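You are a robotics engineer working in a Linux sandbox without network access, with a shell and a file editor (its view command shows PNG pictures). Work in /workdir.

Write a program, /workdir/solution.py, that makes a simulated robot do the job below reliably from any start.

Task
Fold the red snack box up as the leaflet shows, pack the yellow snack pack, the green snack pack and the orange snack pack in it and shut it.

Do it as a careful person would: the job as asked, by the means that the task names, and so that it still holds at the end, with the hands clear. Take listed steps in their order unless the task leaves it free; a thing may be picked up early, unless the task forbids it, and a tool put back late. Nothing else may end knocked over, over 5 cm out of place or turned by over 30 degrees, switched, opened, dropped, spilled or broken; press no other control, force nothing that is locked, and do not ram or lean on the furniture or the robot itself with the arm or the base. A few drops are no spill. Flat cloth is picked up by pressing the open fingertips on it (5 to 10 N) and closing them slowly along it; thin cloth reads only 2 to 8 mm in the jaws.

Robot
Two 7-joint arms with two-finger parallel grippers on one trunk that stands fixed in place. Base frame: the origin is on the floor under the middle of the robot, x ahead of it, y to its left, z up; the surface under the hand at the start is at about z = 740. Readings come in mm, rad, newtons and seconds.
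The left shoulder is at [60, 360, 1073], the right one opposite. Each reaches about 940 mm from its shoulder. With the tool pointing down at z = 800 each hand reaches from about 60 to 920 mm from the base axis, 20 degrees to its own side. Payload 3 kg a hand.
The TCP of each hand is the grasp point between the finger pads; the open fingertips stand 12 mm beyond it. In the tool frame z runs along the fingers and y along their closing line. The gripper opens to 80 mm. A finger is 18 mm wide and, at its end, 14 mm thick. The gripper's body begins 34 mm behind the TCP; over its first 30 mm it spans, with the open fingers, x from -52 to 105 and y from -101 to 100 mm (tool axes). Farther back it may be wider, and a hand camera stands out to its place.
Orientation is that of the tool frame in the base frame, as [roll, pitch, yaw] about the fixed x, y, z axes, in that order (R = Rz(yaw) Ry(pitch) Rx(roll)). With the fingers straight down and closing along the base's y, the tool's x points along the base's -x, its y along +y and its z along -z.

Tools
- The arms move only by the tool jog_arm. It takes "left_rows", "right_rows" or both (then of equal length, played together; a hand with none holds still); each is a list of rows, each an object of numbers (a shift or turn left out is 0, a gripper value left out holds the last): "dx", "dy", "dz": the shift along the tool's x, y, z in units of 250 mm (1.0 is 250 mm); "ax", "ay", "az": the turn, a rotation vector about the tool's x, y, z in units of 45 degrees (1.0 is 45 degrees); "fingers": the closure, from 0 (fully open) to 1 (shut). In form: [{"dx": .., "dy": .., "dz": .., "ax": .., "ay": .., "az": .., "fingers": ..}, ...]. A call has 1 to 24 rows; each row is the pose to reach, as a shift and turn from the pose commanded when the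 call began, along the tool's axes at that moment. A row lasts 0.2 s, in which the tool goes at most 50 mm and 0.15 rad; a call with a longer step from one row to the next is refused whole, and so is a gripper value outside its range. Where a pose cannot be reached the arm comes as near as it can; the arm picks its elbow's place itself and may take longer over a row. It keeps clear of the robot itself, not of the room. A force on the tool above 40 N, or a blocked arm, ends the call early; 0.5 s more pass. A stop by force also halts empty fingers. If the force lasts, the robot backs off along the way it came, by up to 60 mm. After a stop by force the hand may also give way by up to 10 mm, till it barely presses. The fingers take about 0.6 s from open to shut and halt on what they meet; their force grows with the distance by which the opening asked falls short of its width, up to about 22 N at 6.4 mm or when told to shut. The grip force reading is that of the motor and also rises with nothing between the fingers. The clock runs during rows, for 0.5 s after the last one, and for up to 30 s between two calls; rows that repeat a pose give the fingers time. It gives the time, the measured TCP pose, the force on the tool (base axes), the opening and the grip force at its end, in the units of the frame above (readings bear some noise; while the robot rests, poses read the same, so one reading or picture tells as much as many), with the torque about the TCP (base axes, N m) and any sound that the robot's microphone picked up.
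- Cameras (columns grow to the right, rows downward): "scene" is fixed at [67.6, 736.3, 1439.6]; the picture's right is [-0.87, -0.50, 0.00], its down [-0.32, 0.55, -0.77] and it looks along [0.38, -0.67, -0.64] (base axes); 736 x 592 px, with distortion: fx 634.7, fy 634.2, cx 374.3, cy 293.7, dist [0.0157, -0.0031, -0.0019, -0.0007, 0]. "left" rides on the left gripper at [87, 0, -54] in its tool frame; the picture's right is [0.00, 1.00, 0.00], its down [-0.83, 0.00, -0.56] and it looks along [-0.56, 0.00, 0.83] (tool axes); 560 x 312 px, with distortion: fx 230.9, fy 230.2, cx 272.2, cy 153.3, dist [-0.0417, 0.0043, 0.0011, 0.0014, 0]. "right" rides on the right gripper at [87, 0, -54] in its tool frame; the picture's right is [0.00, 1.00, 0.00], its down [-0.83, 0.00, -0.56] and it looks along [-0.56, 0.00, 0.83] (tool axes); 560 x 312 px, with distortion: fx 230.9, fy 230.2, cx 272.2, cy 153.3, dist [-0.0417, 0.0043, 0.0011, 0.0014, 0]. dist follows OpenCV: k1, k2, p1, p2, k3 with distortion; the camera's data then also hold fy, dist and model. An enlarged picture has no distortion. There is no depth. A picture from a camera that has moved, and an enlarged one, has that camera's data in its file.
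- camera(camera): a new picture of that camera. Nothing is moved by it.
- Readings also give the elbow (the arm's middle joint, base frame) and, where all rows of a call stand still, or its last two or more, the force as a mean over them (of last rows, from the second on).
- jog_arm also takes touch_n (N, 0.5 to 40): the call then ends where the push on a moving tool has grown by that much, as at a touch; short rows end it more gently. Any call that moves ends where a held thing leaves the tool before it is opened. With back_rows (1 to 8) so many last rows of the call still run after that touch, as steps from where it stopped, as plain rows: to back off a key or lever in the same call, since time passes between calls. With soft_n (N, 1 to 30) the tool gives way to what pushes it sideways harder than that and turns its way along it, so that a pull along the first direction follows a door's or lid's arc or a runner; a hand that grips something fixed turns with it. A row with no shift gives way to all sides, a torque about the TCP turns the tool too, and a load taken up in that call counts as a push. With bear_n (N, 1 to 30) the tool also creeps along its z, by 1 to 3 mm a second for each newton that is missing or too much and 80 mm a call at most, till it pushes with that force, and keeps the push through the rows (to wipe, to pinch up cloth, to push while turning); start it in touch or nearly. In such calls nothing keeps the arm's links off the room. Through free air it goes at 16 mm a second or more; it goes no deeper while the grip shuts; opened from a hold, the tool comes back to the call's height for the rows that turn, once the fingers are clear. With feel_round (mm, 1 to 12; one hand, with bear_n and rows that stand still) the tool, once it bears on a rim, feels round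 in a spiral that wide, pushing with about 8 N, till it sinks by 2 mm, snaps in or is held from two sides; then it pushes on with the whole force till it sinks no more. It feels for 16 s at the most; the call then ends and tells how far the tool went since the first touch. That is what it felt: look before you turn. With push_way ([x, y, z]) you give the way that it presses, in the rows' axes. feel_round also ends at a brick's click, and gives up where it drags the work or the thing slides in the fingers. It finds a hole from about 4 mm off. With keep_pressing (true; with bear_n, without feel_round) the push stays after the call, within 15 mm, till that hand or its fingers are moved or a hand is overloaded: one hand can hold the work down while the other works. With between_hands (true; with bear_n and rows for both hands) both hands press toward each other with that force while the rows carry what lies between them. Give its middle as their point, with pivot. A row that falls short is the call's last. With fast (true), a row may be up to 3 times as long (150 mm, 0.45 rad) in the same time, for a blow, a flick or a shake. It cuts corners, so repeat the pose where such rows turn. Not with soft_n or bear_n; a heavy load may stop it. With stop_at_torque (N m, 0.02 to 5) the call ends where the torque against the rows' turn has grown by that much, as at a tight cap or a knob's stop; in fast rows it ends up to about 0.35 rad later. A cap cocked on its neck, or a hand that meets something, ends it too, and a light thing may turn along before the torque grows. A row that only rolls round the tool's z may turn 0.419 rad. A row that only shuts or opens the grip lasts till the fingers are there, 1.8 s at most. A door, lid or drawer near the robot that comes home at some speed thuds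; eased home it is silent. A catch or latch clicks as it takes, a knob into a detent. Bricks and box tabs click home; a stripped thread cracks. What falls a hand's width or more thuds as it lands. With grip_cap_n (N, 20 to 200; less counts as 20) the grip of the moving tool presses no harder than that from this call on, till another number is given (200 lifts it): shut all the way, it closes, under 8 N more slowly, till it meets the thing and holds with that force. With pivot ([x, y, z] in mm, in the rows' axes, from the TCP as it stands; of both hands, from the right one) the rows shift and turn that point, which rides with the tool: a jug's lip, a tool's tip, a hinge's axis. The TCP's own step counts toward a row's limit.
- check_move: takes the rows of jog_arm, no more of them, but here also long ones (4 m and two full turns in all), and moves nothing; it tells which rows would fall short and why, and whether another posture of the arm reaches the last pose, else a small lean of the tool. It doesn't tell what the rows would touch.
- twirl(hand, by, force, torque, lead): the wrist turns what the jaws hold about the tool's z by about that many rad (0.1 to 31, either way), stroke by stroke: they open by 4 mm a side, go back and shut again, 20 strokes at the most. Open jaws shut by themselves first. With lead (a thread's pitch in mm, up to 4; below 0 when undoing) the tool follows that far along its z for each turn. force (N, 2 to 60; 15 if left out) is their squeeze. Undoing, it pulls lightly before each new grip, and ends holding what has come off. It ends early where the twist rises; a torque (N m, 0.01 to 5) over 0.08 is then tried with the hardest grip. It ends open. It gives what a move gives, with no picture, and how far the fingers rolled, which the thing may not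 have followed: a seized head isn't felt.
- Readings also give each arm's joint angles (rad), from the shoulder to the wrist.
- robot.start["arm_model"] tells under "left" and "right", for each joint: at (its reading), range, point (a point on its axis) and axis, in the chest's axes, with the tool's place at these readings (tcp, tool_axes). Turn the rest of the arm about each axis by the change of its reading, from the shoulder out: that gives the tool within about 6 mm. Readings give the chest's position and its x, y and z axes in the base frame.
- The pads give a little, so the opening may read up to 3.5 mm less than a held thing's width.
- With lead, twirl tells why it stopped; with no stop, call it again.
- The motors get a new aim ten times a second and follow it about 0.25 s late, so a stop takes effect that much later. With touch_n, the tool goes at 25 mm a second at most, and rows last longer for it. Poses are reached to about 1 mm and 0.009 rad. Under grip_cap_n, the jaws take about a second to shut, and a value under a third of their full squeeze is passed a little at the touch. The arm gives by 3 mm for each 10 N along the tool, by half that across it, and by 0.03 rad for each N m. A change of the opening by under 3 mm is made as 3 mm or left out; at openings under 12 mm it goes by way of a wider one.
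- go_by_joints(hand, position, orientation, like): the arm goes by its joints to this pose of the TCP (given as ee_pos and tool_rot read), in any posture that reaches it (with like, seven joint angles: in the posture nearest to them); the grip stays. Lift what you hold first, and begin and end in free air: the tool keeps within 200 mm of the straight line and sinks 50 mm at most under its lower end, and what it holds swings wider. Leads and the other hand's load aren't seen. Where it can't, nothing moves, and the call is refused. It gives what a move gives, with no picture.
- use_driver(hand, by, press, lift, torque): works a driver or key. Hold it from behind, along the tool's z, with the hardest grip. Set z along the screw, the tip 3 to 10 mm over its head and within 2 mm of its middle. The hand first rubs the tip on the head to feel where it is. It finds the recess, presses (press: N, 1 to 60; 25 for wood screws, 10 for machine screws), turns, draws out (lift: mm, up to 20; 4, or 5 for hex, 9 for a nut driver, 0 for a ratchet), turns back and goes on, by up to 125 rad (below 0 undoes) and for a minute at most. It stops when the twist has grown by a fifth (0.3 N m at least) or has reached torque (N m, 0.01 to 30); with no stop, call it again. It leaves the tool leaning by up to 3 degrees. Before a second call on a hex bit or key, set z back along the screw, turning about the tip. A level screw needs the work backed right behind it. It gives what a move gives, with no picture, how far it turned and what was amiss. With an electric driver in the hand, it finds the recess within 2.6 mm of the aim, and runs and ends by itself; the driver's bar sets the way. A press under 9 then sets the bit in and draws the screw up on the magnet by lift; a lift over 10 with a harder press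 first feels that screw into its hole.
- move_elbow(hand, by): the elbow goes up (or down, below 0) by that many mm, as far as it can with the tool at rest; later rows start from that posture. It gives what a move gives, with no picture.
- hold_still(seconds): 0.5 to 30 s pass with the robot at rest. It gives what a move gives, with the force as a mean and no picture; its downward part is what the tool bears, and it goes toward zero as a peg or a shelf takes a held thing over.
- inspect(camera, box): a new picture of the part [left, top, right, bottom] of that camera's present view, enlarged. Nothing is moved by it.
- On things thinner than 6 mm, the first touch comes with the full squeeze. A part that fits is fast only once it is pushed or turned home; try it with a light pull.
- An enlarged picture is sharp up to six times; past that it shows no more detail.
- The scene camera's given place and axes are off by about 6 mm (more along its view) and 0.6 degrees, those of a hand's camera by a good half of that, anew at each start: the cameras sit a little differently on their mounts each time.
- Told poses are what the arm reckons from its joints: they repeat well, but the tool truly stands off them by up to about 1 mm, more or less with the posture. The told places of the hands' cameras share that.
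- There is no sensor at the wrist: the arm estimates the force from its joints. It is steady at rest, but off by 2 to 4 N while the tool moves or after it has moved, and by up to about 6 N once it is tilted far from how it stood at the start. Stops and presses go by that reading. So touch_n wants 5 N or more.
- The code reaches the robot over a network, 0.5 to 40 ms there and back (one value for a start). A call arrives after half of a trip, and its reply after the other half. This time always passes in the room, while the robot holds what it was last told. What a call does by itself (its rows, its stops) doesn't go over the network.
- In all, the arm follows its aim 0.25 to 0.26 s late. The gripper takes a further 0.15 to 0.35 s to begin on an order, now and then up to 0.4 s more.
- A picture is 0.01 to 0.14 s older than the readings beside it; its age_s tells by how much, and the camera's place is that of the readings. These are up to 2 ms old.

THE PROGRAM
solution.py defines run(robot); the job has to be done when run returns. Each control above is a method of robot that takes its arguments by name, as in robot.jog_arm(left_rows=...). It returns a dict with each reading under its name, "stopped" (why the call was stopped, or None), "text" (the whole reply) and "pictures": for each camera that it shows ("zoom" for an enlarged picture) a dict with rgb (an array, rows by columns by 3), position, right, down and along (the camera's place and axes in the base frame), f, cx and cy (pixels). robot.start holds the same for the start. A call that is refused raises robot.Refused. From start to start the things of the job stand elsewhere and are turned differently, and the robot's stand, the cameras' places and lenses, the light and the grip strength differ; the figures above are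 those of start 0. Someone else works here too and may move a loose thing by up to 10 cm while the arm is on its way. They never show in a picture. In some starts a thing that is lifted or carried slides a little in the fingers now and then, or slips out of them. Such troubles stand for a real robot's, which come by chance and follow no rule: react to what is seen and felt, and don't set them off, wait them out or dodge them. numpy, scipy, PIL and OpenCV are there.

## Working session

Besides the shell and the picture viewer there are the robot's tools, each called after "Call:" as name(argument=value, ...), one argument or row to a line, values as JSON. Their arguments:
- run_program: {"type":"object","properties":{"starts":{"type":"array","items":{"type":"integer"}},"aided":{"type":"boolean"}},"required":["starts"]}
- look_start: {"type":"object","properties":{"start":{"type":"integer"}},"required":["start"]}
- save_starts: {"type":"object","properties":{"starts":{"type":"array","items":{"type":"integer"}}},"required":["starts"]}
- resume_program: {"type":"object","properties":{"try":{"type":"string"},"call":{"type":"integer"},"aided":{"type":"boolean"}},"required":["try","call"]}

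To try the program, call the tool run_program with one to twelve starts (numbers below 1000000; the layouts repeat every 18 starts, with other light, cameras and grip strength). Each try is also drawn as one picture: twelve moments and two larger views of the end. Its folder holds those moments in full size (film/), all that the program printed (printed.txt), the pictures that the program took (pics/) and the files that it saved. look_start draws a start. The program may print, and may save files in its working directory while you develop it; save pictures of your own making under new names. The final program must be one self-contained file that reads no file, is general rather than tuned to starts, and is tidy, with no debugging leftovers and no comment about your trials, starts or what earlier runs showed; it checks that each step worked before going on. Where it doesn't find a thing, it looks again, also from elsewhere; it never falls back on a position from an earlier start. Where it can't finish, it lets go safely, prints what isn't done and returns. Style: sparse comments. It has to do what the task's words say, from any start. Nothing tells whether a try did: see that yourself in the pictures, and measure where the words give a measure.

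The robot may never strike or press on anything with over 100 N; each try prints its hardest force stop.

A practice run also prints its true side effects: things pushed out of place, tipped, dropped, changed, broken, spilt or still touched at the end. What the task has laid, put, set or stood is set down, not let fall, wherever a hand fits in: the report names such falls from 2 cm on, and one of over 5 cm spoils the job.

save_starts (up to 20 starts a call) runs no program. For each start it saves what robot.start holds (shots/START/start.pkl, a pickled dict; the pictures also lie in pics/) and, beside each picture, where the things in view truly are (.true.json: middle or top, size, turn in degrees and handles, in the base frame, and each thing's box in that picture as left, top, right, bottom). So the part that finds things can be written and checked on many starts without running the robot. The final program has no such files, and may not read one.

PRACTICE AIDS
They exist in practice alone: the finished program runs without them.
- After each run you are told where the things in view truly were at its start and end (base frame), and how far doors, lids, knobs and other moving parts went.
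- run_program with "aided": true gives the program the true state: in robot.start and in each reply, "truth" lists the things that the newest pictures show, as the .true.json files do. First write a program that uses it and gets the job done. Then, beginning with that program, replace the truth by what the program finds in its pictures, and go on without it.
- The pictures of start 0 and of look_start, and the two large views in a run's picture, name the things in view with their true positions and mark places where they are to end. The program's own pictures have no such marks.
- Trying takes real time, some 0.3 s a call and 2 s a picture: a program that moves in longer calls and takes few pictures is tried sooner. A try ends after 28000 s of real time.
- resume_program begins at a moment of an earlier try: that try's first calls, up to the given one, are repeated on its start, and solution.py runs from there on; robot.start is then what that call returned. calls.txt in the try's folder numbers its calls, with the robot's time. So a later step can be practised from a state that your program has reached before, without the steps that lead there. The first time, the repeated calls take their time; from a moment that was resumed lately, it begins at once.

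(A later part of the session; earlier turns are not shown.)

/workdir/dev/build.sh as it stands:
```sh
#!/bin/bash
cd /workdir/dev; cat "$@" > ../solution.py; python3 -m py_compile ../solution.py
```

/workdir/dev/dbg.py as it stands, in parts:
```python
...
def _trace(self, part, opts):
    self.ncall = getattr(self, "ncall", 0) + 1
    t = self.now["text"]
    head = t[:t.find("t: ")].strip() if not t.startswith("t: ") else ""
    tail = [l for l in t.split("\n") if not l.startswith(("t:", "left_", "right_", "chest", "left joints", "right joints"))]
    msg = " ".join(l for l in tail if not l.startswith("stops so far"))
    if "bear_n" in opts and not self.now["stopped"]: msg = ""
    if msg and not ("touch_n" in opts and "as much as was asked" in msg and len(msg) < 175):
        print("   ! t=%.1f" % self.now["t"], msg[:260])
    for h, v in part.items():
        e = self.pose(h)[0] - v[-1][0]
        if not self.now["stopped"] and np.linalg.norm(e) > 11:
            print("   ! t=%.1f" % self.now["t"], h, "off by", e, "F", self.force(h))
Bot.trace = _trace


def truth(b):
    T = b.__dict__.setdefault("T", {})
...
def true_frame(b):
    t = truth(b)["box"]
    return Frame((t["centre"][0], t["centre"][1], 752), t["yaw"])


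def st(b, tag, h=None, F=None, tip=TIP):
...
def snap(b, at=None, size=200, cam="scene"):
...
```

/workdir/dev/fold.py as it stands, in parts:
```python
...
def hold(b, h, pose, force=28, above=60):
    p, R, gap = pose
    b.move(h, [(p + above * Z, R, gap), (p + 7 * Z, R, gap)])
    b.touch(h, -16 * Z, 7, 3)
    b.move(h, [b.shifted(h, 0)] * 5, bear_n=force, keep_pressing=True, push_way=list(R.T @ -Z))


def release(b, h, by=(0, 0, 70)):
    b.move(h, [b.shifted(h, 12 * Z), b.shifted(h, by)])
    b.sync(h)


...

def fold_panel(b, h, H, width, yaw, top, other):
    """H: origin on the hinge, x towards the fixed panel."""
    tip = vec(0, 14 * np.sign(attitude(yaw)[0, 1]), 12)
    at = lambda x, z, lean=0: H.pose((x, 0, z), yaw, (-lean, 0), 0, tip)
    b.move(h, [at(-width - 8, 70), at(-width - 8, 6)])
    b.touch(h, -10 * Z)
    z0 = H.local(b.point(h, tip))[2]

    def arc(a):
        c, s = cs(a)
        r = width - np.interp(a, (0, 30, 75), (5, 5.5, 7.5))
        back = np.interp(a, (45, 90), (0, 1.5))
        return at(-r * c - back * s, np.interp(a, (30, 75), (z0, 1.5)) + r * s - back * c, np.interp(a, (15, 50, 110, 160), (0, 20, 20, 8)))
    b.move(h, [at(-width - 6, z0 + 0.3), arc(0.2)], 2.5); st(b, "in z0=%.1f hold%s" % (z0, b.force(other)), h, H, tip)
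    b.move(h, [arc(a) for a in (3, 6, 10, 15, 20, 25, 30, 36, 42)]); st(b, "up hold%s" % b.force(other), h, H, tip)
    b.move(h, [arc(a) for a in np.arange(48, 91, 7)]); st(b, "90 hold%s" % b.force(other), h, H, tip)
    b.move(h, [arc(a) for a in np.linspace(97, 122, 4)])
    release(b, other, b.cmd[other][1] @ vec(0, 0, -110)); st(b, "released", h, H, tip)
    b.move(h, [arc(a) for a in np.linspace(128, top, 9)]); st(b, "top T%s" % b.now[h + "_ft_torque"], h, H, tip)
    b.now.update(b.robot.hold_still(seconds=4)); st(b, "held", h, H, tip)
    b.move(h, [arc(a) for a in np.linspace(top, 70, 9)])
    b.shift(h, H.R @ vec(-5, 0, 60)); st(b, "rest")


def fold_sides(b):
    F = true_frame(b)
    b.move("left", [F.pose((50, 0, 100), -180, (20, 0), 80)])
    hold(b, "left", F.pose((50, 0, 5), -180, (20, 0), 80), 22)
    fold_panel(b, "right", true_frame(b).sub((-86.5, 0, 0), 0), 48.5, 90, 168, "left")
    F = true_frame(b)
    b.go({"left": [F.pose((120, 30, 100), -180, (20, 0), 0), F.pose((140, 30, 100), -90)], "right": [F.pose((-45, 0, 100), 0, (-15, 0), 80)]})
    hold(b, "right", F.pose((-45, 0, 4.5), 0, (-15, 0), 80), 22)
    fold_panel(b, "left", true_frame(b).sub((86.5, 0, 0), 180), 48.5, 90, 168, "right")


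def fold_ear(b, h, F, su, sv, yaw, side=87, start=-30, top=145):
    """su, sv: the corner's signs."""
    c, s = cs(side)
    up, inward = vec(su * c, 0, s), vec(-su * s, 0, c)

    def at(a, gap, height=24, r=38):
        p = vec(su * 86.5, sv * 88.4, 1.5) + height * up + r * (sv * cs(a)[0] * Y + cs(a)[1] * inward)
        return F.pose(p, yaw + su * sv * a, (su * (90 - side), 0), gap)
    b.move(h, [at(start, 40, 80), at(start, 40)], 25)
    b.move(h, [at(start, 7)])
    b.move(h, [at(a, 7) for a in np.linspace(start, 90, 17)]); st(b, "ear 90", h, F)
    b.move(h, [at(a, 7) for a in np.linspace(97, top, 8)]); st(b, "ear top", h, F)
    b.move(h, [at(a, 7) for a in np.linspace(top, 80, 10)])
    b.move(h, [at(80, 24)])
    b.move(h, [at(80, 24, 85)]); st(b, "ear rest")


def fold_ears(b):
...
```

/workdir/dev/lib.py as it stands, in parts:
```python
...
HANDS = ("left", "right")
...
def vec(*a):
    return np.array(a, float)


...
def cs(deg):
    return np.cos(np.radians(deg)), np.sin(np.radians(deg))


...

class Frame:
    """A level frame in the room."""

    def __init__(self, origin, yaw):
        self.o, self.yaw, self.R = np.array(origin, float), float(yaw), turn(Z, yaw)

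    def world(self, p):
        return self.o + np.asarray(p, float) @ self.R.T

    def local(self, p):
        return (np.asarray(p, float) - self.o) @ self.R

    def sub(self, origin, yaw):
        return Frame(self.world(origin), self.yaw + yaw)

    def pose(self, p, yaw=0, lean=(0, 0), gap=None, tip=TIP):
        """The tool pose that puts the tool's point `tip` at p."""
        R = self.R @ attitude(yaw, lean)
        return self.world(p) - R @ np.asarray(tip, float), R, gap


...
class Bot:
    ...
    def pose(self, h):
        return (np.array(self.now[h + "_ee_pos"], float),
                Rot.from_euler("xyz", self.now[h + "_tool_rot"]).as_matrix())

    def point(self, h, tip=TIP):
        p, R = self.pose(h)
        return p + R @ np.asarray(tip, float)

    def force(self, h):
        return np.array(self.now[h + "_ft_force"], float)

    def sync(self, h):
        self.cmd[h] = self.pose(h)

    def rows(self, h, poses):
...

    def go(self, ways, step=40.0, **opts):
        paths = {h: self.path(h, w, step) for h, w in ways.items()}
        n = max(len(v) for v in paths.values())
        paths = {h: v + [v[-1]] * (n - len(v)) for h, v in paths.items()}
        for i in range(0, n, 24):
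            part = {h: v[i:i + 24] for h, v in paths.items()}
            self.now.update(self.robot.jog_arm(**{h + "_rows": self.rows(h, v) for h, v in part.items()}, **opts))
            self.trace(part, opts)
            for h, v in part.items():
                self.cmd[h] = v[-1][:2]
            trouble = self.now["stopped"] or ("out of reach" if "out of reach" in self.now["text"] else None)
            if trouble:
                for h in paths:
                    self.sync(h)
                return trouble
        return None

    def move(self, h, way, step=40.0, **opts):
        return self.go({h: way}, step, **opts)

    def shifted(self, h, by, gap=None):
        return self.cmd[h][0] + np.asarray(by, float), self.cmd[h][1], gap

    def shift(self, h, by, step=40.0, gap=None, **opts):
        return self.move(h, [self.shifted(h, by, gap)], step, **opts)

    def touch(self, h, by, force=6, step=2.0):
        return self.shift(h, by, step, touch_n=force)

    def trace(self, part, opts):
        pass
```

Call:
resume_program(
  try="016_start4",
  call=6,
  aided=true,
)

```text
start 4: the program ran to its end; ended at 154 s after 72 calls; force stops 0; side effects: none; picture: runs/024_start4/film.png
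truly, at the start (base frame, mm): red snack box middle [495.0, 63.0, 753.0], turned 0.0 degrees; yellow snack pack middle [547.0, -252.0, 762.0], turned 86.0 degrees; red snack box inside top [495.0, 65.0, 755.0], turned 0.0 degrees; green snack pack middle [651.0, -264.0, 762.0], turned 78.0 degrees; orange snack pack middle [365.0, -304.0, 762.0], turned 155.0 degrees; red snack box left side middle [384.0, 63.0, 753.0], turned to 0.0 degrees (shut 90.0, open 0.0); order box board middle [495.0, 70.0, 746.0], turned -90.0 degrees; red snack box left back ear middle [384.0, 179.0, 753.0], turned to 0.0 degrees (shut 90.0, open 0.0); red snack box left front ear middle [384.0, -54.0, 753.0], turned to -0.0 degrees (shut 90.0, open 0.0); red snack box inner wall middle [495.0, -108.0, 753.0], turned to 0.0 degrees (shut 90.0, open 0.0); red snack box back wall middle [495.0, 180.0, 753.0], turned to -0.0 degrees (shut 90.0, open 0.0); red snack box front wall middle [495.0, -53.0, 753.0], turned to -0.0 degrees (shut 90.0, open 0.0); red snack box wall top middle [495.0, -81.0, 753.0], turned to -0.0 degrees (shut 90.0, open 0.0); red snack box right side middle [606.0, 64.0, 753.0], turned to 0.0 degrees (shut 90.0, open 0.0); red snack box left lid wing middle [394.0, 294.0, 753.0], turned to 0.0 degrees (shut 90.0, open 0.0); red snack box right back ear middle [606.0, 179.0, 753.0], turned to 0.0 degrees (shut 90.0, open 0.0)
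truly, at the end (base frame, mm): red snack box middle [461.0, 97.0, 754.0], turned -1.0 degrees; yellow snack pack middle [547.0, -252.0, 762.0], turned 86.0 degrees; red snack box inside top [461.0, 98.0, 755.0], turned -1.0 degrees; green snack pack middle [651.0, -264.0, 762.0], turned 78.0 degrees; orange snack pack middle [365.0, -304.0, 762.0], turned 155.0 degrees; red snack box inner wall middle [457.0, -75.0, 754.0], turned to 0.4 degrees (shut 90.0, open 0.0); red snack box wall top middle [458.0, -48.0, 754.0], turned to 0.5 degrees (shut 90.0, open 0.0); red snack box front wall middle [459.0, -20.0, 754.0], turned to -1.0 degrees (shut 90.0, open 0.0); red snack box left front ear middle [381.0, 2.0, 791.0], turned to 72.7 degrees (shut 90.0, open 0.0); red snack box right front ear middle [534.0, -1.0, 790.0], turned to 74.3 degrees (shut 90.0, open 0.0); red snack box lid flap middle [469.0, 430.0, 754.0], turned to 0.0 degrees (shut 90.0, open 0.0); red snack box left lid wing middle [366.0, 329.0, 754.0], turned to 0.1 degrees (shut 90.0, open 0.0); red snack box lid middle [467.0, 324.0, 753.0], turned to -0.0 degrees (shut 90.0, open 0.0); order box board middle [495.0, 70.0, 746.0], turned -90.0 degrees; red snack box left side middle [360.0, 99.0, 774.0], turned to 53.9 degrees (shut 90.0, open 0.0); red snack box right side middle [561.0, 94.0, 775.0], turned to 58.7 degrees (shut 90.0, open 0.0)
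truly, parts that move: red snack box left side turns from 90 (shut) to 0 (open) degrees: 0 at the start, 0 to 111.1 on the way, 53.9 at the end; red snack box left back ear turns from 90 (shut) to 0 (open) degrees: 0 at the start, -15.6 to 138.4 on the way, 70.3 at the end; red snack box left front ear turns from 90 (shut) to 0 (open) degrees: -0 at the start, -11.8 to 142.6 on the way, 72.7 at the end; red snack box inner wall turns from 90 (shut) to 0 (open) degrees: 0 at the start, 0 to 2.4 on the way, 0.4 at the end; red snack box back wall turns from 90 (shut) to 0 (open) degrees: -0 at the start, -1.9 to 0.9 on the way, 0.2 at the end; red snack box front wall turns from 90 (shut) to 0 (open) degrees: -0 at the start, -3.6 to 0.6 on the way, -1 at the end; red snack box wall top turns from 90 (shut) to 0 (open) degrees: -0 at the start, -0 to 1.3 on the way, 0.5 at the end; red snack box right side turns from 90 (shut) to 0 (open) degrees: 0 at the start, 0 to 118.2 on the way, 58.7 at the end
up to 150 N hardest press of base, trunk or arm so far: 146 N stopped in row 1 (left hand): the arm was blocked; the commanded pose is now the measured one
   ! t=116.4 hardest press of base, trunk or arm so far: 146 N
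   ! t=117.7 hardest press of base, trunk or arm so far: 146 N stopped in row 4 (right hand): the force on the tool changed by as much as was asked; the commanded pose now lies on the row's line, as far along as the tool got
   ! t=122.9 hardest press of base, trunk or arm so far: 146 N
   ! t=124.7 hardest press of base, trunk or arm so far: 146 N
   ! t=126.9 hardest press of base, trunk or arm so far: 146 N stopped in row 10 (left hand): the held thing left the tool; the commanded pose is now the measured one
ear 90 t=127 [-68.6 121.   26.3] F[-3.5  0.4 -0.3] box 463,96,754 y-2 t0 nS=76 nFE=73 fFE=74 nBE=32
   ! t=130.6 hardest press of base, trunk or arm so far: 146 N
ear top t=131 [-65.5  56.3  26.4] F[ 0.  -2.3 -1.4] box 463,96,757 y-2 t0 nS=58 fS=59 nFE=73 fFE=74 nBE=138 FW=-4 IW=2
   ! t=132.5 hardest press of base, trunk or arm so far: 146 N stopped in row 8 (left hand): the held thing left the tool; the commanded pose is now the measured one
   ! t=133.7 hardest press of base, trunk or arm so far: 146 N
   ! t=134.7 hardest press of base, trunk or arm so far: 146 N
ear rest t=135 box 463,96,754 y-2 t0 nS=54 nFE=73 fFE=74 nBE=70
   ! t=137.2 hardest press of base, trunk or arm so far: 146 N
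   ! t=138.9 hardest press of base, trunk or arm so far: 146 N
   ! t=140.4 hardest press of base, trunk or arm so far: 146 N stopped in row 4 (left hand): the held thing left the tool; the commanded pose is now the measured one
ear 90 t=140 [ 99.  123.4  27.3] F[ 0.3 -1.2 -3.3] box 462,97,754 y-2 t0 fS=71 nFE=73 fFE=74 fBE=-4
   ! t=146.1 hardest press of base, trunk or arm so far: 146 N
ear top t=146 [65.5 56.4 25.8] F[-2.8 -4.7 -0.8] box 462,97,756 y-1 t0 nS=54 fS=62 nFE=73 fFE=74 nBE=70 fBE=137 FW=-3 IW=2
   ! t=147.9 hardest press of base, trunk or arm so far: 146 N stopped in row 7 (left hand): the held thing left the tool; the commanded pose is now the measured one
   ! t=149.2 hardest press of base, trunk or arm so far: 146 N
   ! t=150.2 hardest press of base, trunk or arm so far: 146 N
ear rest t=150 box 462,97,754 y-1 t0 fS=59 nFE=73 fFE=74 nBE=70 fBE=72
   ! t=151.3 hardest press of base, trunk or arm so far: 146 N
   ! t=154.4 hardest press of base, trunk or arm so far: 146 N
end t=154 box 461,97,754 y-1 t0 nS=54 fS=59 nFE=73 fFE=74
```

```bash
cd /workdir; head -30 runs/024_start4/printed.txt | cut -c1-330; sed -n 7,60p runs/024_start4/calls.txt | tr '\n' ';' | sed 's/ s jog_arm//g'; ls runs/024_start4/film
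```

```text
in z0=-3.9 hold[-2.7  2.8 20.8] t=25 [-46.4   0.8  -3.6] F[-5.4 -1.2  1.2] box 460,81,753 y-2 t0 
up hold[ 3.3 -3.  18.7] t=27 [-34.5   0.5  24.9] F[-8.2  0.3 -3.1] box 463,80,755 y-2 t1 nS=29
90 hold[ 1.9 -2.4 21.5] t=29 [-4.   1.  43.6] F[-6.3  0.7  0.2] box 463,80,753 y-2 t0 nS=78
released t=32 [20.   0.5 37.6] F[-2.1  0.6 -1.3] box 503,84,753 y2 t0 nS=58
top T[0.09, 0.05, -0.09] t=34 [39.7  0.3 11.4] F[ 0.5  0.3 -0.3] box 536,91,753 y6 t0 nS=42
held t=38 [39.7  0.3 11.5] F[ 0.6  0.1 -0.1] box 536,91,753 y6 t0 nS=42
rest t=42 box 536,91,753 y6 t0 nS=42
in z0=-4.1 hold[-6.1 -5.  21.2] t=54 [-47.9  -0.   -2. ] F[ 9.7 -0.9 -2.9] box 536,92,753 y6 t0 nS=42 fS=4
up hold[-7.1 -6.4 21.7] t=56 [-34.   -1.   26.6] F[ 7.2  0.3 -3.1] box 536,92,753 y6 t0 nS=42 fS=41
90 hold[-6.3 -6.2 21.6] t=58 [-3.3 -1.1 43.7] F[ 4.   3.2 -0.7] box 536,92,753 y6 t0 nS=42 fS=86
   ! t=61.1 right off by [  0.   -1.  -11.1] F [-0.8  1.7 -2.1]
released t=61 [20.5 -0.1 36.3] F[-0.9  0.7 -0.8] box 495,93,754 y3 t0 nS=42 fS=64
top T[-0.13, -0.37, -0.07] t=65 [40.  -0.4 10.4] F[-1.4  1.4 -0.7] box 458,97,753 y-2 t0 nS=42 fS=45
held t=69 [40.  -0.3 10.5] F[-1.3  1.5 -1.3] box 458,97,753 y-2 t0 nS=42 fS=46
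rest t=72 box 458,97,753 y-2 t0 nS=42 fS=46
   ! t=85.0 stopped in row 10 (right hand): the held thing left the tool; the commanded pose is now the measured one
ear 90 t=85 [ -69.2 -120.9   26. ] F[-2.3 -0.9  0.9] box 464,97,754 y0 t0 nS=74 nFE=28
ear top t=89 [-65.4 -56.9  26.4] F[ 0.1  2.5 -0.7] box 464,97,757 y0 t1 nS=60 nFE=143 LID=2
   ! t=90.4 stopped in row 7 (right hand): the held thing left the tool; the commanded pose is now the measured one
ear rest t=93 box 464,97,754 y0 t0 nS=54 nFE=73
   ! t=99.0 stopped in row 6 (right hand): the held thing left the tool; the commanded pose is now the measured one
ear 90 t=99 [  83.9 -126.2   26.5] F[0.6 0.4 0.8] box 461,96,754 y-1 t0 fFE=6 BW=-2
ear top t=104 [ 65.8 -55.9  26.2] F[-1.5  2.5  1. ] box 460,96,757 y-1 t1 fS=64 fFE=142 BW=-2 LID=2
   ! t=105.8 stopped in row 7 (right hand): the held thing left the tool; the commanded pose is now the measured one
ear rest t=108 box 460,96,754 y-1 t0 fS=59 fFE=74
   ! t=113.3 the left upper arm leant on something, up to 150 N hardest press of base, trunk or arm so far: 146 N stopped in row 1 (left hand): the arm was blocked; the commanded pose is now the measured one
   ! t=116.4 hardest press of base, trunk or arm so far: 146 N
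   ! t=117.7 hardest press of base, trunk or arm so far: 146 N stopped in row 4 (right hand): the force on the tool changed by as much as was asked; the commanded pose now lies on the row's line, as far along as the tool got
   ! t=122.9 hardest press of base, trunk or arm so far: 146 N
   ! t=124.7 hardest press of base, trunk or arm so far: 146 N
7 14.3;8 15.0;9 16.1;10 17.7;11 19.2;12 21.5;13 23.0;14 24.8;15 27.1;16 29.0;17 30.3;18 31.6;19 34.0;20 38.5 s hold_still;21 40.8;22 41.7;23 45.5;24 46.7;25 48.1;26 49.7;27 51.0;28 52.5;29 54.2;30 56.5;31 58.5;32 59.8;33 61.1;34 64.6;35 69.1 s hold_still;36 71.4;37 72.4;38 75.3;39 76.6;40 77.9;41 79.4;42 81.5;43 82.6;44 85.0;45 88.7;46 90.4;47 91.7;48 92.8;49 95.7;50 97.3;51 99.0;52 104.0;53 105.8;54 107.1;55 108.0;56 109.1;57 113.3;58 116.4;59 117.7;60 119.2;00_9s.png
01_22s.png
02_34s.png
03_47s.png
04_58s.png
05_71s.png
06_83s.png
07_96s.png
08_113s.png
09_131s.png
10_148s.png
11_154s.png
```

View /workdir/runs/024_start4/film.png

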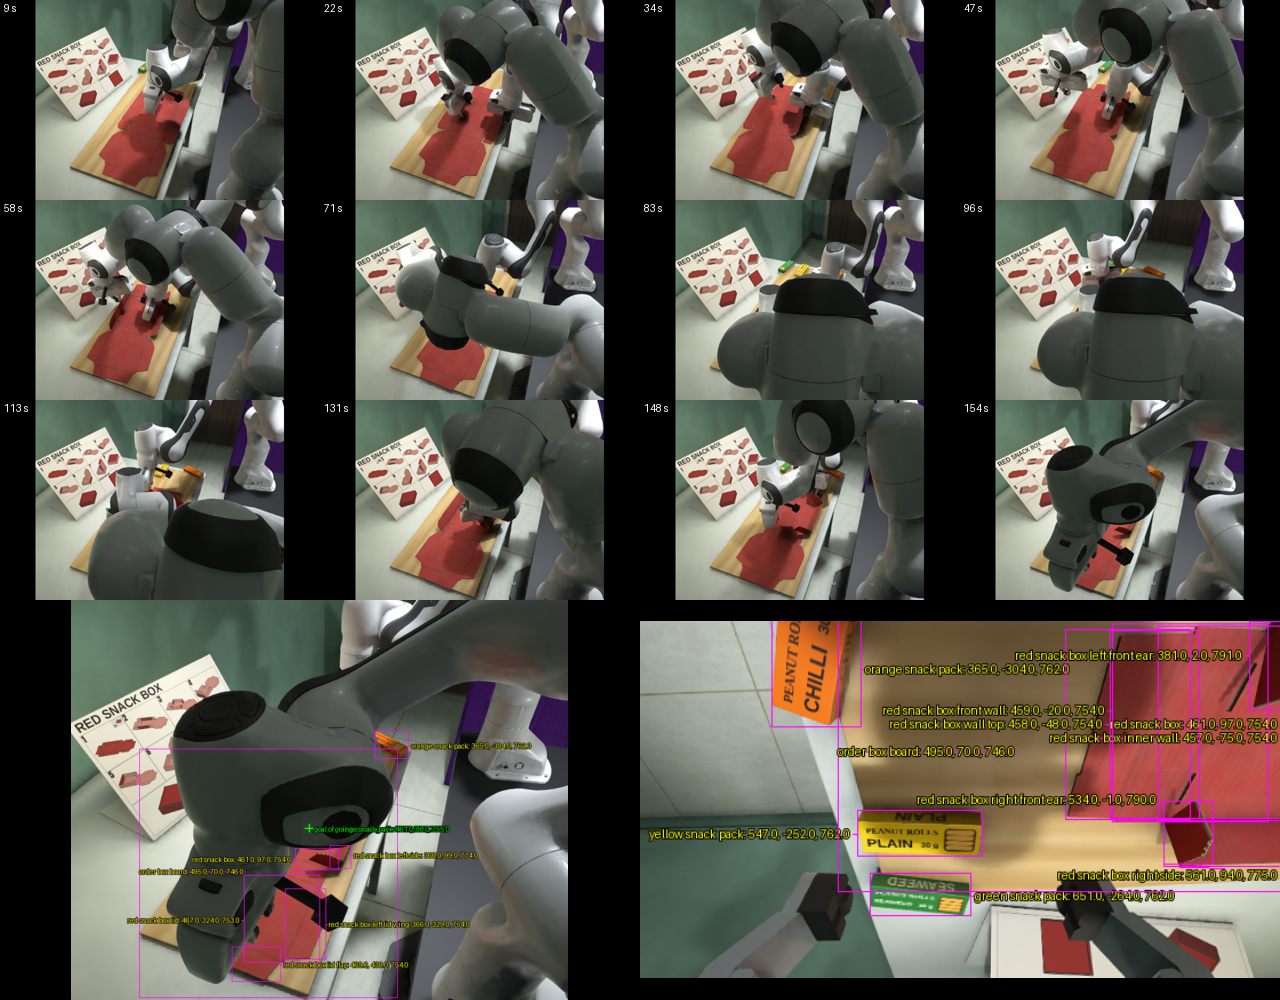

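```bash
cd /workdir/dev
python3 - <<'EOF'
s=open('fold.py').read()
a=s.index('def fold_panel'); c=s.index('def fold_sides')
s=s[:a]+'''def fold_panel(b, h, H, width, top, other):
    """H: origin on the hinge, x towards the fixed panel."""
    tip = vec(-9, -14, 12)
    at = lambda x, z, lean=0, yaw=90: H.pose((x, 9, z), yaw, (-lean, 0), 0, tip)
    b.move(h, [at(-width - 8, 70), at(-width - 8, 6)])
    b.touch(h, -10 * Z)
    z0 = H.local(b.point(h, tip))[2]

    def arc(a):
        c, s = cs(a)
        r = width - np.interp(a, (0, 30, 75), (5, 5.5, 8.5))
        back = np.interp(a, (45, 90, 130), (0, 1.5, 0))
        return at(-r * c - back * s, np.interp(a, (30, 75), (z0, 1.5)) + r * s - back * c,
                  np.interp(a, (15, 50), (0, 20)), np.interp(a, (55, 115), (90, 0)))
    b.move(h, [at(-width - 6, z0 + 0.3), arc(0.2)], 2.5); st(b, "in z0=%.1f hold%s" % (z0, b.force(other)), h, H, tip)
    b.move(h, [arc(a) for a in (3, 6, 10, 15, 20, 25, 30, 36, 42, 48, 55)]); st(b, "up hold%s" % b.force(other), h, H, tip)
    b.move(h, [arc(a) for a in np.arange(60, 116, 5)]); st(b, "115 hold%s" % b.force(other), h, H, tip)
    b.move(h, [arc(a) for a in np.linspace(122, top, 9)]); st(b, "top T%s" % b.now[h + "_ft_torque"], h, H, tip)
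    b.now.update(b.robot.hold_still(seconds=3)); st(b, "held", h, H, tip)
    b.move(h, [arc(a) for a in np.linspace(top, 115, 5)] + [at(-14, 42, 20, 0), at(-20, 100, 20, 0)], 12); st(b, "rest")


'''+s[c:]
s=s.replace('''48.5, 90, 168, "left")''','''48.5, 168, "left")
    release(b, "left")''').replace('''48.5, 90, 168, "right")''','''48.5, 168, "right")
    release(b, "right")''').replace("a, 7)","a, 6)").replace("start, 7)","start, 6)")
open('fold.py','w').write(s)
s=open('lib.py').read()
a=s.index('        for i in range(0, n, 24):'); c=s.index('    def move(')
s=s[:a]+'''        i = 0
        while i < n:
            part = {h: v[i:i + 24] for h, v in paths.items()}
            self.now.update(self.robot.jog_arm(**{h + "_rows": self.rows(h, v) for h, v in part.items()}, **opts))
            self.trace(part, opts)
            for h, v in part.items():
                self.cmd[h] = v[-1][:2]
            trouble = self.now["stopped"] or ("out of reach" if "out of reach" in self.now["text"] else None)
            if trouble:
                for h in paths:
                    self.sync(h)
                if carry or "held thing left" not in trouble:
                    return trouble
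                ahead = {h: v[i:] for h, v in paths.items()}
                i += max(1, min(min(range(len(v)), key=lambda k: apart(v[k], self.cmd[h])) for h, v in ahead.items()))
            else:
                i += 24
        return None

'''+s[c:]
s=s.replace("def go(self, ways, step=40.0, **opts):","def go(self, ways, step=40.0, carry=False, **opts):")
s=s.replace('''class Frame:''','''def apart(a, b):
    return np.linalg.norm(a[0] - b[0]) + 100 * np.linalg.norm(a[1] - b[1])


class Frame:''')
open('lib.py','w').write(s)
s=open('dbg.py').read()
s=s.replace('''    if "bear_n" in opts and not self.now["stopped"]: msg = ""
''','''    if "bear_n" in opts and not self.now["stopped"]: msg = ""
    if "held thing left" in msg and len(msg) < 125: msg = "(left tool)"
    E = self.__dict__.setdefault("E", {})
    for h in HANDS:
        e = np.array(self.now[h + "_elbow"]); p = self.pose(h)[0]
        sh = vec(60, 360 if h == "left" else -360, 1073); w = p - 210 * self.pose(h)[1][:, 2]
        ax = (w - sh) / np.linalg.norm(w - sh); r = e - sh - ax * ((e - sh) @ ax); up = Z - ax * ax[2]
        sw = np.degrees(np.arctan2(np.cross(up, r) @ ax, up @ r)) * (-1 if h == "left" else 1)
        if abs(sw - E.get(h, 0)) > 20:
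            print("   elbow t=%.0f %s swing %.0f at %s" % (self.now["t"], h, sw, e.round())); E[h] = sw
''')
open('dbg.py','w').write(s)
EOF
cat > e5.py <<'EOF'

def run(robot):
    b = Bot(robot)
    G = true_frame(b)
    fold_sides(b)
    if min(truth(b)[n]["now"] for n in ("left side", "right side")) < 75: return
    fold_ears(b)
    b.go({"right": [G.pose((0, -300, 150), 0)], "left": [G.pose((-100, 400, 250), 0)]})
    snap(b, G.o, 200); st(b, "end")
EOF
./build.sh lib.py dbg.py fold.py e5.py
```

```text
(no output)
```

Call:
resume_program(
  try="016_start4",
  call=6,
  aided=true,
)

```text
start 4: the program ran to its end; ended at 148 s after 68 calls; force stops 0; side effects: none; picture: runs/025_start4/film.png
truly, at the start (base frame, mm): red snack box middle [495.0, 63.0, 753.0], turned 0.0 degrees; yellow snack pack middle [547.0, -252.0, 762.0], turned 86.0 degrees; red snack box inside top [495.0, 65.0, 755.0], turned 0.0 degrees; green snack pack middle [651.0, -264.0, 762.0], turned 78.0 degrees; orange snack pack middle [365.0, -304.0, 762.0], turned 155.0 degrees; red snack box left side middle [384.0, 63.0, 753.0], turned to 0.0 degrees (shut 90.0, open 0.0); order box board middle [495.0, 70.0, 746.0], turned -90.0 degrees; red snack box left back ear middle [384.0, 179.0, 753.0], turned to 0.0 degrees (shut 90.0, open 0.0); red snack box left front ear middle [384.0, -54.0, 753.0], turned to -0.0 degrees (shut 90.0, open 0.0); red snack box inner wall middle [495.0, -108.0, 753.0], turned to 0.0 degrees (shut 90.0, open 0.0); red snack box back wall middle [495.0, 180.0, 753.0], turned to -0.0 degrees (shut 90.0, open 0.0); red snack box front wall middle [495.0, -53.0, 753.0], turned to -0.0 degrees (shut 90.0, open 0.0); red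 snack box wall top middle [495.0, -81.0, 753.0], turned to -0.0 degrees (shut 90.0, open 0.0); red snack box right side middle [606.0, 64.0, 753.0], turned to 0.0 degrees (shut 90.0, open 0.0); red snack box left lid wing middle [394.0, 294.0, 753.0], turned to 0.0 degrees (shut 90.0, open 0.0); red snack box right back ear middle [606.0, 179.0, 753.0], turned to 0.0 degrees (shut 90.0, open 0.0)
truly, at the end (base frame, mm): red snack box middle [463.0, 83.0, 754.0], turned -2.0 degrees; yellow snack pack middle [547.0, -252.0, 762.0], turned 86.0 degrees; red snack box inside top [463.0, 84.0, 755.0], turned -2.0 degrees; green snack pack middle [651.0, -264.0, 762.0], turned 78.0 degrees; orange snack pack middle [365.0, -304.0, 762.0], turned 155.0 degrees; red snack box inner wall middle [458.0, -89.0, 754.0], turned to 0.4 degrees (shut 90.0, open 0.0); red snack box wall top middle [459.0, -61.0, 754.0], turned to 0.5 degrees (shut 90.0, open 0.0); red snack box front wall middle [460.0, -34.0, 754.0], turned to -1.2 degrees (shut 90.0, open 0.0); red snack box left front ear middle [398.0, -12.0, 783.0], turned to 72.6 degrees (shut 90.0, open 0.0); red snack box right front ear middle [523.0, -16.0, 783.0], turned to 71.6 degrees (shut 90.0, open 0.0); red snack box lid flap middle [473.0, 416.0, 754.0], turned to 0.0 degrees (shut 90.0, open 0.0); red snack box left lid wing middle [369.0, 316.0, 754.0], turned to 0.1 degrees (shut 90.0, open 0.0); red snack box lid middle [470.0, 310.0, 753.0], turned to -0.0 degrees (shut 90.0, open 0.0); order box board middle [495.0, 70.0, 746.0], turned -90.0 degrees; red snack box left side middle [373.0, 85.0, 778.0], turned to 81.4 degrees (shut 90.0, open 0.0); red snack box right side middle [553.0, 80.0, 778.0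], turned to 82.0 degrees (shut 90.0, open 0.0)
truly, parts that move: red snack box left side turns from 90 (shut) to 0 (open) degrees: 0 at the start, 0 to 156.5 on the way, 81.4 at the end; red snack box left back ear turns from 90 (shut) to 0 (open) degrees: 0 at the start, -58.5 to 141.3 on the way, 74 at the end; red snack box left front ear turns from 90 (shut) to 0 (open) degrees: -0 at the start, -64.3 to 142 on the way, 72.6 at the end; red snack box inner wall turns from 90 (shut) to 0 (open) degrees: 0 at the start, 0 to 0.5 on the way, 0.4 at the end; red snack box back wall turns from 90 (shut) to 0 (open) degrees: -0 at the start, -0.2 to 0.3 on the way, 0.3 at the end; red snack box front wall turns from 90 (shut) to 0 (open) degrees: -0 at the start, -1.3 to 0.5 on the way, -1.2 at the end; red snack box wall top turns from 90 (shut) to 0 (open) degrees: -0 at the start, -0.1 to 0.5 on the way, 0.5 at the end; red snack box right side turns from 90 (shut) to 0 (open) degrees: 0 at the start, 0 to 156.3 on the way, 82 at the end
 -0.3 -0.6] box 463,81,753 y-2 t0 nS=106
   ! t=32.7 right off by [-2.1  1.7 12. ] F [-9.5 -7.9 24.8]
top T[-0.16, -0.53, -0.14] t=33 [37.  10.6 21.9] F[-9.5 -7.9 24.8] box 463,81,753 y-2 t0 nS=149 nFE=-32 nBE=-32
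held t=36 [39.3 10.5 18. ] F[-4.3 -3.6 17. ] box 463,81,753 y-2 t0 nS=156 nFE=-64 nBE=-58
rest t=39 box 463,81,753 y-2 t0 nS=89 nFE=-33 nBE=-30
in z0=0.5 hold[-4.5 -7.5 23. ] t=53 [-47.6   8.7   1.8] F[ 6.9 -2.1 -2.5] box 462,82,753 y-2 t0 nS=89 fS=3 nFE=-33 nBE=-30
up hold[-4.4 -6.  22.8] t=56 [-28.8   8.   37.3] F[ 8.1 -0.1  2.7] box 462,83,753 y-2 t0 nS=89 fS=51 nFE=-33 nBE=-30
115 hold[-4.3 -5.9 22.9] t=59 [14.8  8.3 38.5] F[ 3.5 -0.6  1.8] box 462,83,753 y-2 t0 nS=89 fS=113 nFE=-33 nBE=-30
   ! t=61.6 left off by [ 5.3 -0.3 13. ] F [ 0.8  3.5 28.5]
top T[-0.09, 0.04, -0.09] t=62 [33.8  9.2 22.7] F[ 0.8  3.5 28.5] box 462,83,753 y-2 t0 nS=89 fS=150 nFE=-33 fFE=-34 nBE=-30 fBE=-34
held t=65 [36.   8.9 18.7] F[-0.8  2.3 21.6] box 462,83,753 y-2 t0 nS=89 fS=156 nFE=-33 fFE=-57 nBE=-30 fBE=-64
rest t=68 box 462,83,753 y-2 t0 nS=89 fS=89 nFE=-33 fFE=-29 nBE=-30 fBE=-33
   elbow t=73 left swing -1 at [ 131.  346. 1391.]
ear 90 t=84 [-49.4 -88.   27.4] F[-0.5 -1.3 -1. ] box 462,83,754 y-2 t0 nS=87 nFE=89 fBE=-33
   elbow t=86 right swing 21 at [ 266. -270. 1310.]
ear top t=86 [-65.9 -56.5  26.8] F[ 1.  -1.1  0.5] box 462,83,753 y-2 t0 nS=82 nFE=142 nBE=-30 fBE=-33
ear rest t=91 box 462,83,753 y-2 t0 nS=81 nFE=73 nBE=-30 fBE=-33
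   elbow t=98 right swing -5 at [ 235. -201. 1299.]
ear 90 t=98 [ 50.3 -88.4  27.7] F[-0.2 -1.3  0.4] box 463,82,754 y-2 t0 fS=87 nFE=73 fFE=88
ear top t=100 [ 66.5 -57.2  26.7] F[-1.  -2.3 -0.4] box 463,82,753 y-2 t0 fS=82 fFE=141 nBE=-30 fBE=-33
ear rest t=105 box 463,82,753 y-2 t0 fS=82 nFE=73 fFE=72 nBE=-30 fBE=-33
   elbow t=121 left swing 26 at [ 251.  410. 1333.]
ear 90 t=121 [-49.9  88.8  27.2] F[-0.3  0.4 -0.1] box 463,83,754 y-2 t0 nS=87 nFE=73 fFE=72 nBE=87
ear top t=124 [-66.3  57.8  26. ] F[ 0.4 -0.4 -1. ] box 463,83,754 y-2 t0 nS=82 fS=82 nFE=73 fFE=72 nBE=141
ear rest t=128 box 463,83,754 y-2 t0 nS=81 nFE=73 fFE=72 nBE=74
ear 90 t=136 [49.6 89.5 27.6] F[ 0.5  0.  -1.7] box 463,83,754 y-2 t0 fS=87 nFE=73 fFE=72 nBE=74 fBE=86
   elbow t=139 left swing 4 at [ 263.  290. 1319.]
ear top t=139 [65.1 58.1 26.1] F[-0.5 -1.4 -1.2] box 463,83,754 y-2 t0 nS=81 fS=83 nFE=73 fFE=72 nBE=74 fBE=141
ear rest t=143 box 463,83,754 y-2 t0 fS=82 nFE=73 fFE=72 nBE=74 fBE=74
end t=148 box 463,83,754 y-2 t0 nS=81 fS=82 nFE=73 fFE=72
```

```bash
cd /workdir/dev
tail -2 ../runs/025_start4/calls.txt
cat > e4.py <<'EOF'

def run(robot):
    b = Bot(robot)
    F = true_frame(b)
    b.go({"left": [F.pose((15, 130, 150), -180, gap=80)], "right": [F.pose((0, -215, 100), 0, gap=0)]})
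    hold(b, "left", F.pose((15, 128, 3), -180, gap=80), 22, above=80)
    snap(b, F.world((0, -100, 20)), 150)
    h = "right"; U = -12
    at = lambda v, z, lean=0, g=0: F.pose((U, v, z), 0, (0, lean), g, (0, g / 2 + 14, 12))
    b.move(h, [at(-202, 70), at(-202, 6)])
    b.touch(h, -12 * Z)
    z0 = F.local(b.point(h))[2]
    b.move(h, [at(-200, z0 + 0.3), at(-190, z0 + 0.1)], 2.5); st(b, "in", h, F)
    def arc(a, g=0):
        r = np.interp(a, (0, 20, 30, 40, 50, 60, 75), (98.7, 99.5, 99.5, 98, 94, 90, 88))
        return at(-91.3 - r * cs(a)[0], z0 + r * cs(a)[1], -min(30, a), g)
    for angles in ((2, 4, 7, 10, 14, 18), (22, 26, 30, 35, 40, 45, 50, 55)):
        b.move(h, [arc(a) for a in angles])
        st(b, "arc %d" % angles[-1], h, F)
    gap = 38
    C = (0, gap / 2 + 14, 12)
    b.move(h, [b.shifted(h, 0, gap)] * 2)
    b.move(h, [arc(a, gap) for a in (72, 78, 84, 90)])
    snap(b, cam="right"); st(b, "90", h, F, C)
    for way in ([(-78, 85)], [(-66, 78)], [(-56, 70)], [(-49, 62)]):
        b.move(h, [at(*p, -30, gap) for p in way], 7)
        st(b, "%s" % (way[-1],), h, F, C)
    snap(b, cam="right")
    B = lambda z, lean, g, v=-92.8: F.pose((U, v, z), 0, (0, -lean), g, (0, -g / 2, 12))
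    for p in ((30, 27, 38), (26, 22, 38), (20, 14, 34), (14, 8, 26), (14, 4, 18)):
        if b.move(h, [B(*p)], 4): break
        snap(b, cam="right"); st(b, "%s" % (p,), h, F)
    else:
        p, R, _ = B(14, 0, 9)
        b.move(h, [(p, R, 12)] * 2, 4); st(b, "gap %.1f" % b.now["right_opening"], h, F)
        b.move(h, [(p, R, 0)] * 3, 4)
        snap(b, cam="right"); st(b, "gap %.1f" % b.now["right_opening"], h, F)
        b.move(h, [b.shifted(h, 0, 30)] * 3); st(b, "open", h, F)
        b.shift(h, 80 * Z)
        snap(b, cam="right"); st(b, "end", h, F)
        release(b, "left")
EOF
./build.sh lib.py dbg.py fold.py e4.py
```

```text
73 147.6 s camera
74 147.6 s inspect
```

Call:
resume_program(
  try="025_start4",
  call=74,
  aided=true,
)

```text
start 4: the program ran to its end; ended at 175 s after 23 calls; force stops 1, the hardest at 55 N; side effects: order is still touched; order inner is still touched; order lid is still touched; picture: runs/026_start4/film.png
truly, at the start (base frame, mm): red snack box middle [495.0, 63.0, 753.0], turned 0.0 degrees; yellow snack pack middle [547.0, -252.0, 762.0], turned 86.0 degrees; red snack box inside top [495.0, 65.0, 755.0], turned 0.0 degrees; green snack pack middle [651.0, -264.0, 762.0], turned 78.0 degrees; orange snack pack middle [365.0, -304.0, 762.0], turned 155.0 degrees; red snack box left side middle [384.0, 63.0, 753.0], turned to 0.0 degrees (shut 90.0, open 0.0); order box board middle [495.0, 70.0, 746.0], turned -90.0 degrees; red snack box left back ear middle [384.0, 179.0, 753.0], turned to 0.0 degrees (shut 90.0, open 0.0); red snack box left front ear middle [384.0, -54.0, 753.0], turned to -0.0 degrees (shut 90.0, open 0.0); red snack box inner wall middle [495.0, -108.0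, 753.0], turned to 0.0 degrees (shut 90.0, open 0.0); red snack box back wall middle [495.0, 180.0, 753.0], turned to -0.0 degrees (shut 90.0, open 0.0); red snack box front wall middle [495.0, -53.0, 753.0], turned to -0.0 degrees (shut 90.0, open 0.0); red snack box wall top middle [495.0, -81.0, 753.0], turned to -0.0 degrees (shut 90.0, open 0.0); red snack box right side middle [606.0, 64.0, 753.0], turned to 0.0 degrees (shut 90.0, open 0.0); red snack box left lid wing middle [394.0, 294.0, 753.0], turned to 0.0 degrees (shut 90.0, open 0.0); red snack box right back ear middle [606.0, 179.0, 753.0], turned to 0.0 degrees (shut 90.0, open 0.0)
truly, at the end (base frame, mm): red snack box middle [465.0, 87.0, 753.0], turned -2.0 degrees; yellow snack pack middle [547.0, -252.0, 762.0], turned 86.0 degrees; red snack box inside top [465.0, 88.0, 755.0], turned -2.0 degrees; green snack pack middle [651.0, -264.0, 762.0], turned 78.0 degrees; orange snack pack middle [365.0, -304.0, 762.0], turned 155.0 degrees; red snack box wall top middle [462.0, 2.0, 804.0], turned to 58.8 degrees (shut 90.0, open 0.0); red snack box back wall middle [468.0, 203.0, 753.0], turned to -0.0 degrees (shut 90.0, open 0.0); red snack box inner wall middle [463.0, 27.0, 813.0], turned to 9.0 degrees (shut 90.0, open 0.0); red snack box front wall middle [462.0, -3.0, 778.0], turned to 94.0 degrees (shut 90.0, open 0.0); red snack box right back ear middle [533.0, 180.0, 783.0], turned to 74.3 degrees (shut 90.0, open 0.0); red snack box left front ear middle [398.0, 12.0, 783.0], turned to 113.6 degrees (shut 90.0, open 0.0); red snack box right front ear middle [528.0, 8.0, 783.0], turned to 114.3 degrees (shut 90.0, open 0.0); red snack box left back ear middle [403.0, 184.0, 783.0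], turned to 73.9 degrees (shut 90.0, open 0.0); red snack box lid middle [472.0, 314.0, 753.0], turned to 0.0 degrees (shut 90.0, open 0.0); order box board middle [495.0, 70.0, 746.0], turned -90.0 degrees; red snack box left side middle [374.0, 89.0, 778.0], turned to 78.9 degrees (shut 90.0, open 0.0)
truly, parts that move: red snack box left side turns from 90 (shut) to 0 (open) degrees: 0 at the start, 0 to 156.5 on the way, 78.9 at the end; red snack box left back ear turns from 90 (shut) to 0 (open) degrees: 0 at the start, -58.5 to 141.3 on the way, 73.9 at the end; red snack box left front ear turns from 90 (shut) to 0 (open) degrees: -0 at the start, -64.3 to 142 on the way, 113.6 at the end; red snack box inner wall turns from 90 (shut) to 0 (open) degrees: 0 at the start, 0 to 13.3 on the way, 9 at the end; red snack box back wall turns from 90 (shut) to 0 (open) degrees: -0 at the start, -0.2 to 0.3 on the way, -0 at the end; red snack box front wall turns from 90 (shut) to 0 (open) degrees: -0 at the start, -1.3 to 95.6 on the way, 94 at the end; red snack box wall top turns from 90 (shut) to 0 (open) degrees: -0 at the start, -0.1 to 59.1 on the way, 58.8 at the end; red snack box right side turns from 90 (shut) to 0 (open) degrees: 0 at the start, 0 to 156.3 on the way, 82 at the end
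in t=163 [ -11.6 -207.9    0.5] F[-2.3 -8.9  1.7] box 464,83,753 y-2 t0 nFE=73 fFE=72 nBE=74 fBE=74
arc 18 t=164 [ -12.1 -201.1   27. ] F[-1.  -4.1  0.5] box 464,83,753 y-2 t0 nFE=73 fFE=72 nBE=74 fBE=74 FW=11 WT=8 IW=7
   elbow t=167 right swing 28 at [ 271. -416. 1316.]
arc 55 t=167 [ -11.4 -157.6   69.1] F[-1.6 -3.7 -0.6] box 464,83,753 y-2 t0 nFE=76 fFE=76 nBE=74 fBE=74 FW=46 WT=10 IW=9
90 t=170 [-11.7 -92.2  88.4] F[-1.1 -2.6  0.2] box 464,83,753 y-2 t0 nFE=88 fFE=88 nBE=74 fBE=74 FW=86 WT=7 IW=6
(-78, 85) t=170 [-11.5 -78.7  86. ] F[-2.3 -3.6  4.2] box 464,83,753 y-2 t0 nFE=94 fFE=94 nBE=74 fBE=74 FW=91 WT=12 IW=10
(-66, 78) t=171 [-11.6 -66.7  79.6] F[-2.8 -1.9  5.5] box 464,83,753 y-2 t0 nFE=102 fFE=102 nBE=74 fBE=74 FW=93 WT=27 IW=13
(-56, 70) t=172 [-11.6 -57.   70.7] F[-3.  -4.7  5.7] box 464,83,753 y-2 t0 nS=78 nFE=111 fFE=110 nBE=74 fBE=74 FW=94 WT=47 IW=12
(-49, 62) t=173 [-11.6 -53.3  66.2] F[ -5.6 -12.4  14.1] box 464,83,753 y-2 t0 nS=78 nFE=119 fFE=125 nBE=74 fBE=74 FW=96 WT=57 IW=12
   ! t=174.2 right off by [ 0.4 -5.8 10.6] F [-10.6 -19.8  30.7]
(30, 27, 38) t=174 [-11.4 -81.5  49.3] F[-10.6 -19.8  30.7] box 464,83,753 y-2 t0 nS=78 nFE=120 fFE=125 nBE=74 fBE=74 FW=96 WT=59 IW=12
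   ! t=174.9 stopped in row 2 (right hand): the force on the tool passed its limit at 55 N (the readings are from after the stop); the commanded pose is now the measured one
```

```bash
cd /workdir/dev
cat > e6.py <<'EOF'

def run(robot):
    b = Bot(robot)
    F = true_frame(b)
    b.go({"left": [F.pose((15, 130, 150), -180, gap=80)], "right": [F.pose((-130, -20, 100), 0, (-15, 0), gap=0)]})
    hold(b, "left", F.pose((15, 128, 3), -180, gap=80), 15, above=80)
    h = "right"
    at = lambda u, z=38: F.pose((u, -20, z), 0, (-15, 0), 0, (-9, 0, 10))
    b.move(h, [at(-110)])
    snap(b, cam="right"); st(b, "start")
    for u, t in ((-88, 0), (-85, 0), (-85, 8)):
        b.move(h, [at(u)], 5); st(b, "push", h, F)
        if t: b.now.update(robot.hold_still(seconds=t)); st(b, "held", h, F)
        b.move(h, [at(-110)], 5); st(b, "back")
    b.now.update(robot.hold_still(seconds=20)); st(b, "20 s")
EOF
./build.sh lib.py dbg.py fold.py e6.py
```

```text
(no output)
```

Call:
resume_program(
  try="025_start4",
  call=74,
  aided=true,
)

```text
start 4: the program ran to its end; ended at 199 s after 15 calls; force stops 0; side effects: order is still touched; order lid is still touched; picture: runs/027_start4/film.png
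truly, at the start (base frame, mm): red snack box middle [495.0, 63.0, 753.0], turned 0.0 degrees; yellow snack pack middle [547.0, -252.0, 762.0], turned 86.0 degrees; red snack box inside top [495.0, 65.0, 755.0], turned 0.0 degrees; green snack pack middle [651.0, -264.0, 762.0], turned 78.0 degrees; orange snack pack middle [365.0, -304.0, 762.0], turned 155.0 degrees; red snack box left side middle [384.0, 63.0, 753.0], turned to 0.0 degrees (shut 90.0, open 0.0); order box board middle [495.0, 70.0, 746.0], turned -90.0 degrees; red snack box left back ear middle [384.0, 179.0, 753.0], turned to 0.0 degrees (shut 90.0, open 0.0); red snack box left front ear middle [384.0, -54.0, 753.0], turned to -0.0 degrees (shut 90.0, open 0.0); red snack box inner wall middle [495.0, -108.0, 753.0], turned to 0.0 degrees (shut 90.0, open 0.0); red snack box back wall middle [495.0, 180.0, 753.0], turned to -0.0 degrees (shut 90.0, open 0.0); red snack box front wall middle [495.0, -53.0, 753.0], turned to -0.0 degrees (shut 90.0, open 0.0); red snack box wall top middle [495.0, -81.0, 753.0], turned to -0.0 degrees (shut 90.0, open 0.0); red snack box right side middle [606.0, 64.0, 753.0], turned to 0.0 degrees (shut 90.0, open 0.0); red snack box left lid wing middle [394.0, 294.0, 753.0], turned to 0.0 degrees (shut 90.0, open 0.0); red snack box right back ear middle [606.0, 179.0, 753.0], turned to 0.0 degrees (shut 90.0, open 0.0)
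truly, at the end (base frame, mm): red snack box middle [465.0, 82.0, 753.0], turned -2.0 degrees; yellow snack pack middle [547.0, -252.0, 762.0], turned 86.0 degrees; red snack box inside top [465.0, 84.0, 755.0], turned -2.0 degrees; green snack pack middle [651.0, -264.0, 762.0], turned 78.0 degrees; red snack box back wall middle [468.0, 199.0, 753.0], turned to -0.0 degrees (shut 90.0, open 0.0); red snack box left side middle [378.0, 85.0, 778.0], turned to 89.6 degrees (shut 90.0, open 0.0); red snack box right back ear middle [531.0, 176.0, 781.0], turned to 74.4 degrees (shut 90.0, open 0.0); red snack box left back ear middle [407.0, 180.0, 778.0], turned to 74.0 degrees (shut 90.0, open 0.0); red snack box lid middle [471.0, 309.0, 753.0], turned to 0.0 degrees (shut 90.0, open 0.0); red snack box left front ear middle [403.0, -13.0, 778.0], turned to 72.6 degrees (shut 90.0, open 0.0); red snack box right lid wing middle [572.0, 310.0, 754.0], turned to 0.2 degrees (shut 90.0, open 0.0); order box board middle [495.0, 70.0, 746.0], turned -90.0 degrees; red snack box right side middle [555.0, 80.0, 778.0], turned to 82.0 degrees (shut 90.0, open 0.0); red snack box left lid wing middle [370.0, 316.0, 754.0], turned to 0.1 degrees (shut 90.0, open 0.0); red snack box front wall middle [461.0, -34.0, 753.0], turned to 0.0 degrees (shut 90.0, open 0.0); red snack box wall top middle [461.0, -62.0, 754.0], turned to 0.5 degrees (shut 90.0, open 0.0)
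truly, parts that move: red snack box left side turns from 90 (shut) to 0 (open) degrees: 0 at the start, 0 to 89.8 on the way, 89.6 at the end; red snack box left back ear turns from 90 (shut) to 0 (open) degrees: 0 at the start, 0 to 74 on the way, 74 at the end; red snack box left front ear turns from 90 (shut) to 0 (open) degrees: -0 at the start, -0 to 72.6 on the way, 72.6 at the end; red snack box inner wall turns from 90 (shut) to 0 (open) degrees: 0 at the start, 0 to 0.4 on the way, 0.4 at the end; red snack box back wall turns from 90 (shut) to 0 (open) degrees: -0 at the start, -0 to 0.3 on the way, -0 at the end; red snack box front wall turns from 90 (shut) to 0 (open) degrees: -0 at the start, -1.2 to -0 on the way, 0 at the end; red snack box wall top turns from 90 (shut) to 0 (open) degrees: -0 at the start, -0 to 0.5 on the way, 0.5 at the end; red snack box right side turns from 90 (shut) to 0 (open) degrees: 0 at the start, 0 to 82 on the way, 82 at the end
start t=160 box 464,83,753 y-2 t0 nS=81 fS=82 nFE=73 nBE=74 fBE=74
push t=161 [-98.7 -21.7  33.1] F[-2.6 -1.3 -1.7] box 464,83,753 y-2 t0 nS=85 fS=82 nFE=73 nBE=74 fBE=74
back t=163 box 464,83,753 y-2 t0 nS=85 fS=82 nFE=73 nBE=74 fBE=74
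push t=164 [-95.8 -21.8  33.3] F[-3.2 -0.1 -0.7] box 464,83,753 y-2 t0 nS=90 fS=82 nFE=73 nBE=74 fBE=74
back t=166 box 464,83,753 y-2 t0 nS=90 fS=82 nFE=73 nBE=74 fBE=74
push t=168 [-95.7 -21.4  32.8] F[-1.3  0.3 -2.7] box 464,83,753 y-2 t0 nS=90 fS=82 nFE=73 nBE=74 fBE=74
held t=176 [-95.8 -21.4  32.8] F[-1.3  0.4 -2.7] box 464,82,753 y-2 t0 nS=90 fS=82 nFE=73 nBE=74 fBE=74
back t=178 box 464,82,753 y-2 t0 nS=90 fS=82 nFE=73 nBE=74 fBE=74
20 s t=199 box 465,82,753 y-2 t0 nS=90 fS=82 nFE=73 nBE=74 fBE=74
```

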